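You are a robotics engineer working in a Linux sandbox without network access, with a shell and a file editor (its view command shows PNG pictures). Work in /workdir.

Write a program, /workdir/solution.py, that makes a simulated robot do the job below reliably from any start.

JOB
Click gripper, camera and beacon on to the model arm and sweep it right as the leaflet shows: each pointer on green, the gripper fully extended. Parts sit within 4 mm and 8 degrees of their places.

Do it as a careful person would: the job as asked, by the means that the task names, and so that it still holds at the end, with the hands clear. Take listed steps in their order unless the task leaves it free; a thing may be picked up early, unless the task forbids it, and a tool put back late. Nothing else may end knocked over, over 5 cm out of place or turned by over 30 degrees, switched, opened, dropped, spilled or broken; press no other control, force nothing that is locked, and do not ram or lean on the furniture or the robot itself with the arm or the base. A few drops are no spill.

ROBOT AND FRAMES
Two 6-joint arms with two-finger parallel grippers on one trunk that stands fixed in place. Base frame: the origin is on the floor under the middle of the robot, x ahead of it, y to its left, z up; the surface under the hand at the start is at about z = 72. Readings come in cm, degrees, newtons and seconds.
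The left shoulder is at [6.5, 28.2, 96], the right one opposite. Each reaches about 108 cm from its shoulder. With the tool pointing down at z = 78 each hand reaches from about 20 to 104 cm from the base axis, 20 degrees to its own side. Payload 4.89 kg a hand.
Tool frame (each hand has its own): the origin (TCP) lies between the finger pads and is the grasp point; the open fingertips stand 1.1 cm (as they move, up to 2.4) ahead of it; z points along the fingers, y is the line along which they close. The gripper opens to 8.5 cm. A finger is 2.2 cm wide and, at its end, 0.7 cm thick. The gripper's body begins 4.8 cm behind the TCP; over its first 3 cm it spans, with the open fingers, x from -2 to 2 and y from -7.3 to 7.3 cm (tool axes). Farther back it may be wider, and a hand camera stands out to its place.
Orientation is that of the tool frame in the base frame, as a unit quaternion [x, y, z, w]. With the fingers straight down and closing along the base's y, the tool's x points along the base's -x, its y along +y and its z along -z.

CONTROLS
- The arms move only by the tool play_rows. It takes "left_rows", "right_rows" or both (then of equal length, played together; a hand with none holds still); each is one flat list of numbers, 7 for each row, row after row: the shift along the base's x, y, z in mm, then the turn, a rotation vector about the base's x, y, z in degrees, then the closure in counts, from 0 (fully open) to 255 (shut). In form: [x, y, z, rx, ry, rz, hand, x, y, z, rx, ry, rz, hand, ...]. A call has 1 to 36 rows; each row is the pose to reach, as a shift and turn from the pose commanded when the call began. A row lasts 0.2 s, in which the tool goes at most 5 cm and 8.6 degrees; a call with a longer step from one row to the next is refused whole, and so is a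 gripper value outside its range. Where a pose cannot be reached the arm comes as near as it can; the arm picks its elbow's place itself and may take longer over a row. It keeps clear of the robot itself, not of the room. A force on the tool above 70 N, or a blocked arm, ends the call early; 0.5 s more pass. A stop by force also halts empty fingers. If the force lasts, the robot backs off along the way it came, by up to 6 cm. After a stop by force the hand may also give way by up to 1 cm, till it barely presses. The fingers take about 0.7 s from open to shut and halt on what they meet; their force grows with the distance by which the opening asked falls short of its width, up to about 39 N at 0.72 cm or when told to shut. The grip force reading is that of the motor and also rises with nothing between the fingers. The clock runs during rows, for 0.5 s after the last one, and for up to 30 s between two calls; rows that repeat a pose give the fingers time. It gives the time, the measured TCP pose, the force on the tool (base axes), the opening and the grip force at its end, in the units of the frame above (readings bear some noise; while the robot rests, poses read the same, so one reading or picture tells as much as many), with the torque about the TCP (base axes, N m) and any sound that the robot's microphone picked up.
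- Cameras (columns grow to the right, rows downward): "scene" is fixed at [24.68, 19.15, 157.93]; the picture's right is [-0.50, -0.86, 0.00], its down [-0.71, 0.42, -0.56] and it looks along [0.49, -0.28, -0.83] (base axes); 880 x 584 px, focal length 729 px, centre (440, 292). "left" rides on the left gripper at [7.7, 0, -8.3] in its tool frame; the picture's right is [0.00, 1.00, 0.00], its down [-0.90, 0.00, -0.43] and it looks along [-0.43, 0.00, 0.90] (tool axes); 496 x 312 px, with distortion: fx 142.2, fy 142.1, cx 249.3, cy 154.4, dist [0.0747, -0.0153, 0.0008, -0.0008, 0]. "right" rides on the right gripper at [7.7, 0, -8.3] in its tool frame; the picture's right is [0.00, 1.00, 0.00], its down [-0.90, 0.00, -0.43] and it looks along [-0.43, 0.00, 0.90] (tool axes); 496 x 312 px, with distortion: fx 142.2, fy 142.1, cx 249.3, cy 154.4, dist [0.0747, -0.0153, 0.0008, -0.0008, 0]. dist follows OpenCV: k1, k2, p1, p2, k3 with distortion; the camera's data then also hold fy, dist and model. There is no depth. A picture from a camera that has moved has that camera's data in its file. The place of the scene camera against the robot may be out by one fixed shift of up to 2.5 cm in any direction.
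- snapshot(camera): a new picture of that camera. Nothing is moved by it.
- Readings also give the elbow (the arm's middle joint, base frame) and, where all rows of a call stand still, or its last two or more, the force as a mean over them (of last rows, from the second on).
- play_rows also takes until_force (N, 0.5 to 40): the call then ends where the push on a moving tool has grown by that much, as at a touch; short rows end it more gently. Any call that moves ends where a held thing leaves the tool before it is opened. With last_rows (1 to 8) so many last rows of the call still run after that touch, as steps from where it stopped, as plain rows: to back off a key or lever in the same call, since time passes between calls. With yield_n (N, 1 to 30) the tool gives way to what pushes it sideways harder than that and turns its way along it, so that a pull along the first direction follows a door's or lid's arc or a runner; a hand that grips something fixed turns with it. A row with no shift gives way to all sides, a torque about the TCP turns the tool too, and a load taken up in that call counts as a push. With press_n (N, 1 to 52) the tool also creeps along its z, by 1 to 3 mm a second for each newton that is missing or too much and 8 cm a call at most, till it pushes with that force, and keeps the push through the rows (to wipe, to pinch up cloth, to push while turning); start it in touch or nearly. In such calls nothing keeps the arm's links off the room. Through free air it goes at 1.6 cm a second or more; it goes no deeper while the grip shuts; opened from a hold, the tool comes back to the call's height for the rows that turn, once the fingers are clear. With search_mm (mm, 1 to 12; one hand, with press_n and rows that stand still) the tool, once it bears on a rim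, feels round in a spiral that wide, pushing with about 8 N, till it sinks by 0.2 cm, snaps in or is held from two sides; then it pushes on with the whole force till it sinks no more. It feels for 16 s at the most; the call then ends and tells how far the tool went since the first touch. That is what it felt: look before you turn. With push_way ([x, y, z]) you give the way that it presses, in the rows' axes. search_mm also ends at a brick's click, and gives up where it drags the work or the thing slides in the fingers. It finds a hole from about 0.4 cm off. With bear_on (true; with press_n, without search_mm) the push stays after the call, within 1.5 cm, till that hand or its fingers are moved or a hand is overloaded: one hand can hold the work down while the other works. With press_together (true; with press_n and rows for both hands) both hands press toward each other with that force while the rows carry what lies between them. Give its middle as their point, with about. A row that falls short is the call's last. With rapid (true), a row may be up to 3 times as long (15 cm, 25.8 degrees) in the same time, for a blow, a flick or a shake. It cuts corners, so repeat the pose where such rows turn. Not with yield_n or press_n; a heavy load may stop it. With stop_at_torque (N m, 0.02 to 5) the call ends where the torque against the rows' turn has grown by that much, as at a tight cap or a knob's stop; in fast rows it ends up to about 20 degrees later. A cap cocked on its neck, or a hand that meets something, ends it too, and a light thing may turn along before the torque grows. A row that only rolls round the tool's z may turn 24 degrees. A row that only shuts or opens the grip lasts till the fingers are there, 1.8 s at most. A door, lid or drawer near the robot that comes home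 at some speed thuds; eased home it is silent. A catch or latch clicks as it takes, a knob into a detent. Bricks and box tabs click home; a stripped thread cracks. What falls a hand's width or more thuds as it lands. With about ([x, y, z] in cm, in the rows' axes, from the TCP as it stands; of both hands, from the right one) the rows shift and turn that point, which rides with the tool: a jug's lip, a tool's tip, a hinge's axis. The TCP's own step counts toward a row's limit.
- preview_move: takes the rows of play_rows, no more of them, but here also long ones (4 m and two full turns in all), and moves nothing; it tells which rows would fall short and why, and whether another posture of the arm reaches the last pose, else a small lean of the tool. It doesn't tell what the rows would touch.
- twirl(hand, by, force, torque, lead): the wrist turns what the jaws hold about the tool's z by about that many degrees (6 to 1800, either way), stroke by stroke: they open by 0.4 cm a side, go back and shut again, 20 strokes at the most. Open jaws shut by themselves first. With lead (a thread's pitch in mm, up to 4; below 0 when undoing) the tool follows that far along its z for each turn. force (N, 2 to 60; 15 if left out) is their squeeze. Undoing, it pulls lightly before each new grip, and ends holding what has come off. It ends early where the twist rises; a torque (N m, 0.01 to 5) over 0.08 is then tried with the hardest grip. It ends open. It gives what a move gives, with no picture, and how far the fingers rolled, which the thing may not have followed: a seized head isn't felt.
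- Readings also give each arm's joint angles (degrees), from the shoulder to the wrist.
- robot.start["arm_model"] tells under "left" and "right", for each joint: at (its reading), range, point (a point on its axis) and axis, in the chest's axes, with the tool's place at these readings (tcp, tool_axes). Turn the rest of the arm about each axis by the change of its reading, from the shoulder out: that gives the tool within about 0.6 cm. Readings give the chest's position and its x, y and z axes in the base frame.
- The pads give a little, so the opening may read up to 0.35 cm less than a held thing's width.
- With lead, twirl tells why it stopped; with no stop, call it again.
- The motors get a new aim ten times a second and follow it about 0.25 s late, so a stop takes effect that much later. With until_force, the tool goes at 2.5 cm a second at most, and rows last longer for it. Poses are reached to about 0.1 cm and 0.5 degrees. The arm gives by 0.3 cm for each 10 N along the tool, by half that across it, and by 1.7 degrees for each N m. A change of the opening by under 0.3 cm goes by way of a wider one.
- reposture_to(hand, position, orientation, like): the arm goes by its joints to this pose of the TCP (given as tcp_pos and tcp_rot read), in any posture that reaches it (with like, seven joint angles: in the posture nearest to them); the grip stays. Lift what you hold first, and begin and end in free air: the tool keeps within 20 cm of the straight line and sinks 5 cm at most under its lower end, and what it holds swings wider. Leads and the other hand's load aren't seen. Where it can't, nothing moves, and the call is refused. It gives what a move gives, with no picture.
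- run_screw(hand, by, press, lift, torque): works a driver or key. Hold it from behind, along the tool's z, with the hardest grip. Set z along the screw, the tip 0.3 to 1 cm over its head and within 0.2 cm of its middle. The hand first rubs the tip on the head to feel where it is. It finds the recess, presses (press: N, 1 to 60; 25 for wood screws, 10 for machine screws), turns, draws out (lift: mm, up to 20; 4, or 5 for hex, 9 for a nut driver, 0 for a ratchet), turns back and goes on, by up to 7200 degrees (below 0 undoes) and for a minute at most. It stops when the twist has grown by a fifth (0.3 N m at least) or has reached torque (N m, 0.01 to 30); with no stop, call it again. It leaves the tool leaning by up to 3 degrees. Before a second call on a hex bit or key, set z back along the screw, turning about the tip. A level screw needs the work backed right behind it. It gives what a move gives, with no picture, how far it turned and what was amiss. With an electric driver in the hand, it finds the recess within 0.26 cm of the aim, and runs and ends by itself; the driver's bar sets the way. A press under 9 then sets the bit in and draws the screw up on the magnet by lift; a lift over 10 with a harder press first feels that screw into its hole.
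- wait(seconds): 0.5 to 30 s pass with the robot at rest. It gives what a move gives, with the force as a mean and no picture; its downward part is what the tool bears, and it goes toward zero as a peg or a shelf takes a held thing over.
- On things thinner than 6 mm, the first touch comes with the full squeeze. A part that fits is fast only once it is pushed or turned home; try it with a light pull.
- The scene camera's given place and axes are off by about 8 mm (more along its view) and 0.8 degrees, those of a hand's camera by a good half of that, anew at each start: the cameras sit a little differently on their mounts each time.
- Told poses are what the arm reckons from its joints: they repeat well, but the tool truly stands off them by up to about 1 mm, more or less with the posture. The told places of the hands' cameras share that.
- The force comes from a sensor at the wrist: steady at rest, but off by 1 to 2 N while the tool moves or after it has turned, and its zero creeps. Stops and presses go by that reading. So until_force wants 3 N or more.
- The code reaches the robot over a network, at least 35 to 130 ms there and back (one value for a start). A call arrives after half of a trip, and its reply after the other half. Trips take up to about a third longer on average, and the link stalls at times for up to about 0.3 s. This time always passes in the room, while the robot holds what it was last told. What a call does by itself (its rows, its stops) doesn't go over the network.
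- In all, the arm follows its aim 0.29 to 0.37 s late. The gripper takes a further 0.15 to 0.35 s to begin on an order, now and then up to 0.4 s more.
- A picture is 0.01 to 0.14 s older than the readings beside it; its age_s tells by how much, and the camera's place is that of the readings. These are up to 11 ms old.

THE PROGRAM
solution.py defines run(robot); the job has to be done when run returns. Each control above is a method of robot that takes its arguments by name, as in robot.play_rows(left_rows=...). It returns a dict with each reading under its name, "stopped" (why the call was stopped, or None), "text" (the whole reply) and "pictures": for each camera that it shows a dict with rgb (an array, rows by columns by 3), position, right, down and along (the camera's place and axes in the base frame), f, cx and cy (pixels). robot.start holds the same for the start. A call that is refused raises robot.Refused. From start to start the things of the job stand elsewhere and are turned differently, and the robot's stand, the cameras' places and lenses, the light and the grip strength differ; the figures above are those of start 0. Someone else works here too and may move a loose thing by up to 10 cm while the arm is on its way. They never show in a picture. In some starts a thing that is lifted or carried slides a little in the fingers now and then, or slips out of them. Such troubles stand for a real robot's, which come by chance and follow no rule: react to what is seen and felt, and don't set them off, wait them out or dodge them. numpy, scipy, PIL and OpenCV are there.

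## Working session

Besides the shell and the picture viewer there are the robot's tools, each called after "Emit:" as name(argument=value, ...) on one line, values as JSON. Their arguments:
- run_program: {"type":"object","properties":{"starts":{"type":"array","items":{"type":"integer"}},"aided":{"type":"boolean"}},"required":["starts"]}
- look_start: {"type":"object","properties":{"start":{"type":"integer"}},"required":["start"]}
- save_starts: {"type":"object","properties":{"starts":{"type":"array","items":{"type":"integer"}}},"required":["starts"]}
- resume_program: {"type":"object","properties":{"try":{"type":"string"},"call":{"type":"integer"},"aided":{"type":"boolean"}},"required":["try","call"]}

Start 0 reads:
t: 0.0
left_tcp_pos: [64.18, 30.78, 98.16]
left_tcp_rot: [0.0, 1.0, 0.0, 0.0]
left_ft_force: [0.0, 0.0, 0.0]
left_moment: [0.0, 0.0, 0.0]
left_opening: 8.53
left_finger_force: 0.1
left_joint angles: [-2.2, 15.5, 0.0, 96.4, 111.9, 90.0, -2.2]
left_elbow: [17.39, 41.71, 137.01]
right_tcp_pos: [59.45, -20.5, 102.14]
right_tcp_rot: [-0.001, 1.0, 0.0, 0.001]
right_ft_force: [0.0, 0.0, 0.0]
right_moment: [0.0, 0.0, 0.0]
right_opening: 8.53
right_finger_force: 0.0
right_joint angles: [8.5, 11.5, 0.0, 95.3, 106.9, 90.0, 8.4]
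right_elbow: [14.3, -40.1, 137.6]
chest position: [-0.01, 0.02, 96.01]
chest axes: [[1.0, 0.0, 0.0], [0.0, 1.0, 0.0], [0.0, 0.0, 1.0]]
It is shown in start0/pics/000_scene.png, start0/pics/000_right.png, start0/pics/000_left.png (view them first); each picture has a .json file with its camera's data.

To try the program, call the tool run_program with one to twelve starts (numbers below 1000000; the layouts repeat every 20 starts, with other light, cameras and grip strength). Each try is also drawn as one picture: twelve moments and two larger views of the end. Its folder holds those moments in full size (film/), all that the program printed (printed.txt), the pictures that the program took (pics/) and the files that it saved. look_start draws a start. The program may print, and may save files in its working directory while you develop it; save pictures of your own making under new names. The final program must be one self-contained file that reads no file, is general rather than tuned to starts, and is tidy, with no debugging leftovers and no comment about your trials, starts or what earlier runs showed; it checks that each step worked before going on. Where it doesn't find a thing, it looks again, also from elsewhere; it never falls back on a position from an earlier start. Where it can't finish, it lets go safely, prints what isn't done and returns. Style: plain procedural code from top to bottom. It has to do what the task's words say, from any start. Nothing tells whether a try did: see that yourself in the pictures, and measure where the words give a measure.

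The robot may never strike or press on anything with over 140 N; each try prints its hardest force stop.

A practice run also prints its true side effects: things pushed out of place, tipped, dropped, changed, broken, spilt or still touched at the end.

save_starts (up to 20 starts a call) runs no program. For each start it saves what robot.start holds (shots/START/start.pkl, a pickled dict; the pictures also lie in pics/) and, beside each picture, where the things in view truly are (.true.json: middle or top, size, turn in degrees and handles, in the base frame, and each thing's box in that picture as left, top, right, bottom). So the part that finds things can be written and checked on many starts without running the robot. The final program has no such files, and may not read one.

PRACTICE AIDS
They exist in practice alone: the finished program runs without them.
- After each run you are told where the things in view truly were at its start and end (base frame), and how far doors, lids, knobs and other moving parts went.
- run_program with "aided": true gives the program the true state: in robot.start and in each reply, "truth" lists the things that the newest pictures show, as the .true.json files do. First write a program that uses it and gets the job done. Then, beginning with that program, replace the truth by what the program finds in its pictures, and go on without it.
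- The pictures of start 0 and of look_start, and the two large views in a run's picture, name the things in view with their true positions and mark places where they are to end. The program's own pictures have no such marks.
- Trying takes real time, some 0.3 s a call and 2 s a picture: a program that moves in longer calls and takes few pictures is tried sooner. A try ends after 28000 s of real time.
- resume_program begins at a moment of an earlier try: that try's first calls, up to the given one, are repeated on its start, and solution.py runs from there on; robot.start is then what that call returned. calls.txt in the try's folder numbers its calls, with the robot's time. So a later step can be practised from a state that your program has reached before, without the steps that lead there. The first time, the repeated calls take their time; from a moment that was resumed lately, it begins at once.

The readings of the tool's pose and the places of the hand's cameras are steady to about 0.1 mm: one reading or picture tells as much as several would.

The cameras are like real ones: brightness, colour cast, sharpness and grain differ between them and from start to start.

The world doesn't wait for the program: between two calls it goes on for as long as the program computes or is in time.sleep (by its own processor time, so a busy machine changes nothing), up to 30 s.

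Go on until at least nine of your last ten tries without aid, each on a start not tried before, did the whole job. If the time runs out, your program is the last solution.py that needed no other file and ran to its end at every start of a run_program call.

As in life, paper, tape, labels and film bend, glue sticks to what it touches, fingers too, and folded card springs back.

```bash
cd /workdir; ls -laR . | head -50; cat start0/pics/*.json; nproc; free -g; python3 -c "import cv2, numpy, scipy; print(cv2.__version__, numpy.__version__, scipy.__version__)"
```

```text
.:
total 16
drwxr-xr-x  4 agent agent 4096 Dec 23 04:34 .
drwxr-xr-x 22 root  root  4096 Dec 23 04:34 ..
drwxr-xr-x  2 agent agent 4096 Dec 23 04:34 pics
drwxr-xr-x  3 agent agent 4096 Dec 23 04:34 start0

./pics:
total 8
drwxr-xr-x 2 agent agent 4096 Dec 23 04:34 .
drwxr-xr-x 4 agent agent 4096 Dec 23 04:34 ..

./start0:
total 12
drwxr-xr-x 3 agent agent 4096 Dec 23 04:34 .
drwxr-xr-x 4 agent agent 4096 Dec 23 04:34 ..
drwxr-xr-x 2 agent agent 4096 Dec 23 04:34 pics

./start0/pics:
total 1096
drwxr-xr-x 2 agent agent   4096 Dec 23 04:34 .
drwxr-xr-x 3 agent agent   4096 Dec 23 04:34 ..
-rw-r--r-- 1 agent agent    272 Jan  1  1970 000_left.json
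-rw-r--r-- 1 agent agent 206085 Jan  1  1970 000_left.png
-rw-r--r-- 1 agent agent    270 Jan  1  1970 000_right.json
-rw-r--r-- 1 agent agent 247485 Jan  1  1970 000_right.png
-rw-r--r-- 1 agent agent    197 Jan  1  1970 000_scene.json
-rw-r--r-- 1 agent agent 639228 Jan  1  1970 000_scene.png
{"position": [56.48, 30.8, 106.47], "right": [0.0002, 1.0, -0.0007], "down": [0.9026, 0.0001, 0.4305], "along": [0.4305, -0.0007, -0.9026], "f": 142.2, "cx": 249.3, "cy": 154.4, "fy": 142.1, "dist": [0.0747, -0.0153, 0.0008, -0.0008, 0], "model": "radial", "age_s": 0.127}{"position": [51.81, -20.59, 110.47], "right": [-0.001, 1.0, -0.0005], "down": [0.9015, 0.0011, 0.4326], "along": [0.4326, 0.0, -0.9015], "f": 142.2, "cx": 249.3, "cy": 154.4, "fy": 142.1, "dist": [0.0747, -0.0153, 0.0008, -0.0008, 0], "model": "radial", "age_s": 0.127}{"position": [24.68, 19.15, 157.93], "right": [-0.5039, -0.8638, 0.0], "down": [-0.7146, 0.4169, -0.5617], "along": [0.4852, -0.2831, -0.8273], "f": 729.4, "cx": 440.0, "cy": 292.0, "age_s": 0.108}2
               total        used        free      shared  buff/cache   available
Mem:               3           0           3           0           0           3
Swap:              0           0           0
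4.12.0 2.3.5 1.16.1
```

View /workdir/start0/pics/000_scene.png

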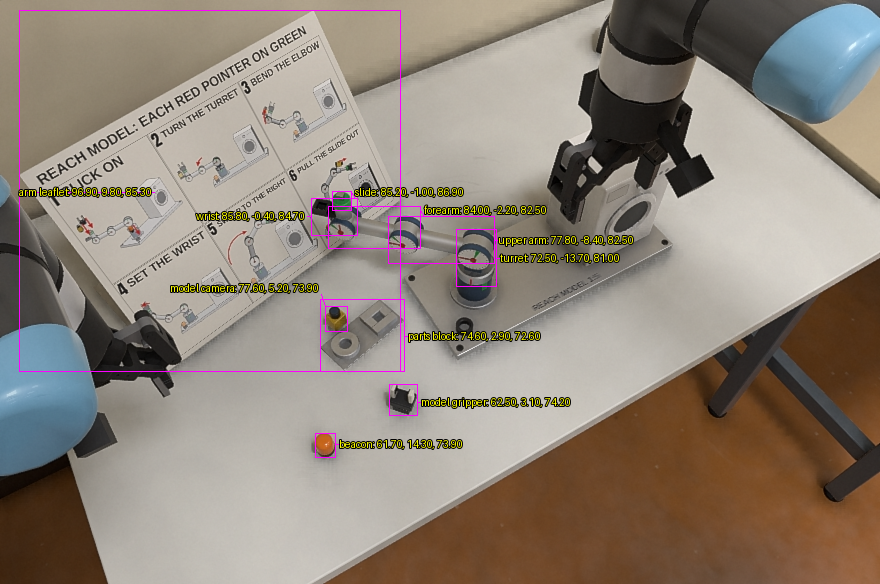

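View /workdir/start0/pics/000_right.png

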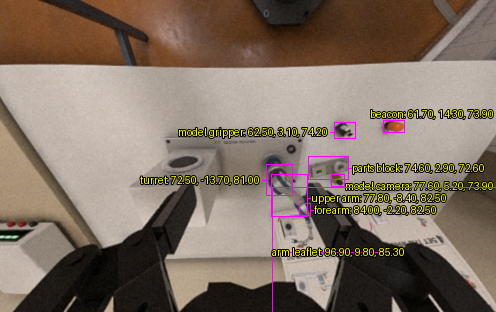

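View /workdir/start0/pics/000_left.png

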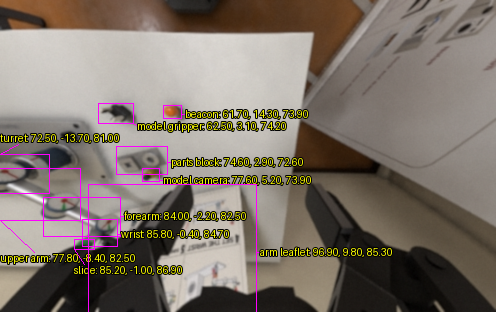

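Emit:
save_starts(starts=[0,1,2,3,4,5,6,7,8,9,10,11,12,13,14,15,16,17,18,19])

```text
shots/0: start.pkl, pics/000_scene.true.json, pics/000_right.true.json, pics/000_left.true.json
shots/1: start.pkl, pics/000_scene.true.json, pics/000_right.true.json, pics/000_left.true.json
shots/2: start.pkl, pics/000_scene.true.json, pics/000_right.true.json, pics/000_left.true.json
shots/3: start.pkl, pics/000_scene.true.json, pics/000_right.true.json, pics/000_left.true.json
shots/4: start.pkl, pics/000_scene.true.json, pics/000_right.true.json, pics/000_left.true.json
shots/5: start.pkl, pics/000_scene.true.json, pics/000_right.true.json, pics/000_left.true.json
shots/6: start.pkl, pics/000_scene.true.json, pics/000_right.true.json, pics/000_left.true.json
shots/7: start.pkl, pics/000_scene.true.json, pics/000_right.true.json, pics/000_left.true.json
shots/8: start.pkl, pics/000_scene.true.json, pics/000_right.true.json, pics/000_left.true.json
shots/9: start.pkl, pics/000_scene.true.json, pics/000_right.true.json, pics/000_left.true.json
shots/10: start.pkl, pics/000_scene.true.json, pics/000_right.true.json, pics/000_left.true.json
shots/11: start.pkl, pics/000_scene.true.json, pics/000_right.true.json, pics/000_left.true.json
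shots/12: start.pkl, pics/000_scene.true.json, pics/000_right.true.json, pics/000_left.true.json
shots/13: start.pkl, pics/000_scene.true.json, pics/000_right.true.json, pics/000_left.true.json
shots/14: start.pkl, pics/000_scene.true.json, pics/000_right.true.json, pics/000_left.true.json
shots/15: start.pkl, pics/000_scene.true.json, pics/000_right.true.json, pics/000_left.true.json
shots/16: start.pkl, pics/000_scene.true.json, pics/000_right.true.json, pics/000_left.true.json
shots/17: start.pkl, pics/000_scene.true.json, pics/000_right.true.json, pics/000_left.true.json
shots/18: start.pkl, pics/000_scene.true.json, pics/000_right.true.json, pics/000_left.true.json
shots/19: start.pkl, pics/000_scene.true.json, pics/000_right.true.json, pics/000_left.true.json
```

```bash
cd /workdir; ls -R shots/0; cat shots/0/pics/000_scene.true.json; echo; cat shots/1/pics/000_scene.true.json; python3 -c "
import pickle
s=pickle.load(open('shots/0/start.pkl','rb'))
for k,v in s.items():
    if k!='pictures': print(k,':',v)
for k,v in s['pictures'].items():
    print(k,{a:(b if a!='rgb' else b.shape) for a,b in v.items()})
"
```

```text
shots/0:
pics
start.pkl

shots/0/pics:
000_left.json
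000_left.png
000_left.true.json
000_right.json
000_right.png
000_right.true.json
000_scene.json
000_scene.png
000_scene.true.json
{"time_s": 0.0, "things": [{"name": "beacon", "centre": [61.7, 14.3, 73.9], "size": [2.3, 2.3, 3.8], "yaw": -30.0, "tilt": 0, "foot_top_z": [72.0, 75.8], "box": [315, 433, 335, 457]}, {"name": "model gripper", "centre": [62.5, 3.1, 74.2], "size": [2.2, 3.0, 4.4], "yaw": -49.0, "tilt": 0, "foot_top_z": [72.0, 76.4], "box": [389, 384, 417, 415]}, {"name": "model camera", "centre": [77.6, 5.2, 73.9], "size": [2.2, 2.0, 3.8], "yaw": 107.0, "tilt": 0, "foot_top_z": [72.0, 75.8], "box": [325, 306, 347, 331]}, {"name": "turret", "centre": [72.5, -13.7, 81.0], "moves": "turns", "axis": [0.0, 0.0, 1.0], "pivot": [72.5, -13.7, 78.0], "now": -45.0, "shut_open": [-45.0, 0.0], "box": [456, 229, 496, 286]}, {"name": "upper arm", "centre": [77.8, -8.4, 82.5], "moves": "turns", "axis": [0.71, -0.71, 0.0], "pivot": [72.5, -13.7, 82.5], "now": -90.0, "shut_open": [-90.0, 45.0], "box": [388, 216, 494, 263]}, {"name": "slide", "centre": [85.2, -1.0, 86.9], "moves": "slides", "axis": [0.0, 0.0, 1.0], "now": -0.0, "shut_open": [0.0, 3.0], "box": [332, 191, 351, 210]}, {"name": "forearm", "centre": [84.0, -2.2, 82.5], "moves": "turns", "axis": [0.71, -0.71, 0.0], "pivot": [79.2, -7.0, 82.5], "now": -0.0, "shut_open": [0.0, 110.0], "box": [328, 206, 420, 248]}, {"name": "wrist", "centre": [85.8, -0.4, 84.7], "moves": "turns", "axis": [0.71, -0.71, 0.0], "pivot": [85.2, -1.0, 82.5], "now": 90.0, "shut_open": [-30.0, 90.0], "box": [311, 198, 357, 235]}, {"name": "parts block", "centre": [74.6, 2.9, 72.6], "size": [11.0, 5.0, 1.2], "yaw": -75.0, "tilt": 0, "foot_top_z": [72.0, 73.2], "box": [320, 299, 404, 371]}, {"name": "arm leaflet", "centre": [96.9, 9.8, 85.3], "size":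 [42.0, 19.3, 26.5], "yaw": -75.0, "tilt": 0, "foot_top_z": [72.0, 98.5], "box": [19, 10, 400, 371]}]}
{"time_s": 0.0, "things": [{"name": "beacon", "centre": [76.1, 21.6, 73.9], "size": [2.3, 2.3, 3.8], "yaw": 85.0, "tilt": 0, "foot_top_z": [72.0, 75.8], "box": [364, 429, 384, 454]}, {"name": "model gripper", "centre": [63.3, 12.9, 74.2], "size": [2.2, 3.0, 4.4], "yaw": 27.0, "tilt": 0, "foot_top_z": [72.0, 76.4], "box": [481, 387, 503, 423]}, {"name": "model camera", "centre": [71.2, 26.0, 73.9], "size": [2.2, 2.0, 3.8], "yaw": -16.0, "tilt": 0, "foot_top_z": [72.0, 75.8], "box": [389, 471, 413, 500]}, {"name": "turret", "centre": [67.5, 1.3, 81.0], "moves": "turns", "axis": [0.0, 0.0, 1.0], "pivot": [67.5, 1.3, 78.0], "now": -45.0, "shut_open": [-45.0, 0.0], "box": [463, 266, 506, 324]}, {"name": "upper arm", "centre": [72.8, 6.6, 82.5], "moves": "turns", "axis": [0.71, -0.71, 0.0], "pivot": [67.5, 1.3, 82.5], "now": -90.0, "shut_open": [-90.0, 45.0], "box": [399, 271, 499, 338]}, {"name": "slide", "centre": [80.2, 14.0, 86.9], "moves": "slides", "axis": [0.0, 0.0, 1.0], "now": -0.0, "shut_open": [0.0, 3.0], "box": [343, 313, 364, 335]}, {"name": "forearm", "centre": [79.0, 12.8, 82.5], "moves": "turns", "axis": [0.71, -0.71, 0.0], "pivot": [74.2, 8.0, 82.5], "now": -0.0, "shut_open": [0.0, 110.0], "box": [340, 302, 433, 365]}, {"name": "wrist", "centre": [80.8, 14.6, 84.7], "moves": "turns", "axis": [0.71, -0.71, 0.0], "pivot": [80.2, 14.0, 82.5], "now": 90.0, "shut_open": [-30.0, 90.0], "box": [319, 330, 369, 359]}, {"name": "parts block", "centre": [63.5, 27.3, 72.6], "size": [11.0, 5.0, 1.2], "yaw": -90.0, "tilt": 0, "foot_top_z": [72.0, 73.2], "box": [427, 470, 493, 570]}]}stopped : None
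text : t: 0.0
left_tcp_pos: [64.18, 30.78, 98.16]
left_tcp_rot: [0.0, 1.0, 0.0, 0.0]
left_ft_force: [0.0, 0.0, 0.0]
left_moment: [0.0, 0.0, 0.0]
left_opening: 8.53
left_finger_force: 0.1
left_joint angles: [-2.2, 15.5, 0.0, 96.4, 111.9, 90.0, -2.2]
left_elbow: [17.39, 41.71, 137.01]
right_tcp_pos: [59.45, -20.5, 102.14]
right_tcp_rot: [-0.001, 1.0, 0.0, 0.001]
right_ft_force: [0.0, 0.0, 0.0]
right_moment: [0.0, 0.0, 0.0]
right_opening: 8.53
right_finger_force: 0.0
right_joint angles: [8.5, 11.5, 0.0, 95.3, 106.9, 90.0, 8.4]
right_elbow: [14.3, -40.1, 137.6]
chest position: [-0.01, 0.02, 96.01]
chest axes: [[1.0, 0.0, 0.0], [0.0, 1.0, 0.0], [0.0, 0.0, 1.0]]
t : 0.0
left_tcp_pos : [64.18, 30.78, 98.16]
left_tcp_rot : [0.0, 1.0, 0.0, 0.0]
left_ft_force : [0.0, 0.0, 0.0]
left_moment : [0.0, 0.0, 0.0]
left_opening : 8.53
left_finger_force : 0.1
left_joint angles : [-2.2, 15.5, 0.0, 96.4, 111.9, 90.0, -2.2]
left_elbow : [17.39, 41.71, 137.01]
right_tcp_pos : [59.45, -20.5, 102.14]
right_tcp_rot : [-0.001, 1.0, 0.0, 0.001]
right_ft_force : [0.0, 0.0, 0.0]
right_moment : [0.0, 0.0, 0.0]
right_opening : 8.53
right_finger_force : 0.0
right_joint angles : [8.5, 11.5, 0.0, 95.3, 106.9, 90.0, 8.4]
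right_elbow : [14.3, -40.1, 137.6]
chest position : [-0.01, 0.02, 96.01]
chest axes : [[1.0, 0.0, 0.0], [0.0, 1.0, 0.0], [0.0, 0.0, 1.0]]
arm_model : {'left': {'at': [-2.17, 15.47, 0.0, 96.4, 111.86, 89.97, -2.16], 'range': [[-170.0, 170.0], [-95.0, 112.0], [0.0, 0.0], [2.0, 164.0], [-66.0, 273.0], [-170.0, 170.0], [-175.0, 175.0]], 'point': [[6.0, 42.0, 0.0], [6.52, 28.21, 0.0], [6.52, 28.21, 0.0], [17.36, 41.73, 40.96], [53.71, 43.11, 26.36], [54.19, 30.41, 26.36], [64.18, 30.79, 16.36]], 'axis': [[0.0, 0.0, -1.0], [-0.0378, 0.9993, 0.0], [0.0, 0.0, 0.0], [-0.0378, 0.9993, 0.0], [0.0378, -0.9993, 0.0], [0.9993, 0.0378, 0.0], [0.0, 0.0006, 1.0]], 'slides': [False, False, False, False, False, False, False], 'tcp': [64.18, 30.78, 2.16], 'tool_axes': [[-1.0, -0.0001, 0.0], [-0.0001, 1.0, -0.0006], [0.0, -0.0006, -1.0]]}, 'right': {'at': [8.46, 11.5, 0.0, 95.29, 106.9, 90.05, 8.4], 'range': [[-170.0, 170.0], [-95.0, 112.0], [0.0, 0.0], [2.0, 164.0], [-66.0, 273.0], [-170.0, 170.0], [-175.0, 175.0]], 'point': [[6.0, -42.0, 0.0], [3.97, -28.35, 0.0], [3.97, -28.35, 0.0], [14.28, -40.06, 41.65], [51.4, -34.54, 30.32], [49.53, -21.98, 30.32], [59.44, -20.51, 20.34]], 'axis': [[0.0, 0.0, 1.0], [-0.1472, 0.9891, 0.0], [0.0, 0.0, 0.0], [-0.1472, 0.9891, 0.0], [0.1472, -0.9891, 0.0], [-0.9891, -0.1472, -0.0019], [0.002, -0.0005, -1.0]], 'slides': [False, False, False, False, False, False, False], 'tcp': [59.47, -20.52, 6.14], 'tool_axes': [[-1.0, -0.0011, -0.002], [-0.0011, 1.0, -0.0005], [0.002, -0.0005, -1.0]]}}
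scene {'position': array([ 24.68,  19.15, 157.93]), 'right': array([-0.5039, -0.8638,  0.    ]), 'down': array([-0.7146,  0.4169, -0.5617]), 'along': array([ 0.4852, -0.2831, -0.8273]), 'f': 729.4, 'cx': 440.0, 'cy': 292.0, 'age_s': 0.108, 'rgb': (584, 880, 3)}
right {'position': array([ 51.81, -20.59, 110.47]), 'right': array([-1.e-03,  1.e+00, -5.e-04]), 'down': array([0.9015, 0.0011, 0.4326]), 'along': array([ 0.4326,  0.    , -0.9015]), 'f': 142.2, 'cx': 249.3, 'cy': 154.4, 'fy': 142.1, 'dist': array([ 0.0747, -0.0153,  0.0008, -0.0008,  0.    ]), 'model': 'radial', 'age_s': 0.127, 'rgb': (312, 496, 3)}
left {'position': array([ 56.48,  30.8 , 106.47]), 'right': array([ 2.e-04,  1.e+00, -7.e-04]), 'down': array([9.026e-01, 1.000e-04, 4.305e-01]), 'along': array([ 4.305e-01, -7.000e-04, -9.026e-01]), 'f': 142.2, 'cx': 249.3, 'cy': 154.4, 'fy': 142.1, 'dist': array([ 0.0747, -0.0153,  0.0008, -0.0008,  0.    ]), 'model': 'radial', 'age_s': 0.127, 'rgb': (312, 496, 3)}
```

```bash
cd /workdir; mkdir -p w; python3 -c "
from PIL import Image
im=Image.open('shots/0/pics/000_scene.png')
im.crop((10,0,410,380)).resize((1600,1520),Image.LANCZOS).save('w/leaf0.png')
im.crop((290,160,690,480)).resize((1600,1280),Image.LANCZOS).save('w/model0.png')
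"
```

```text
(no output)
```

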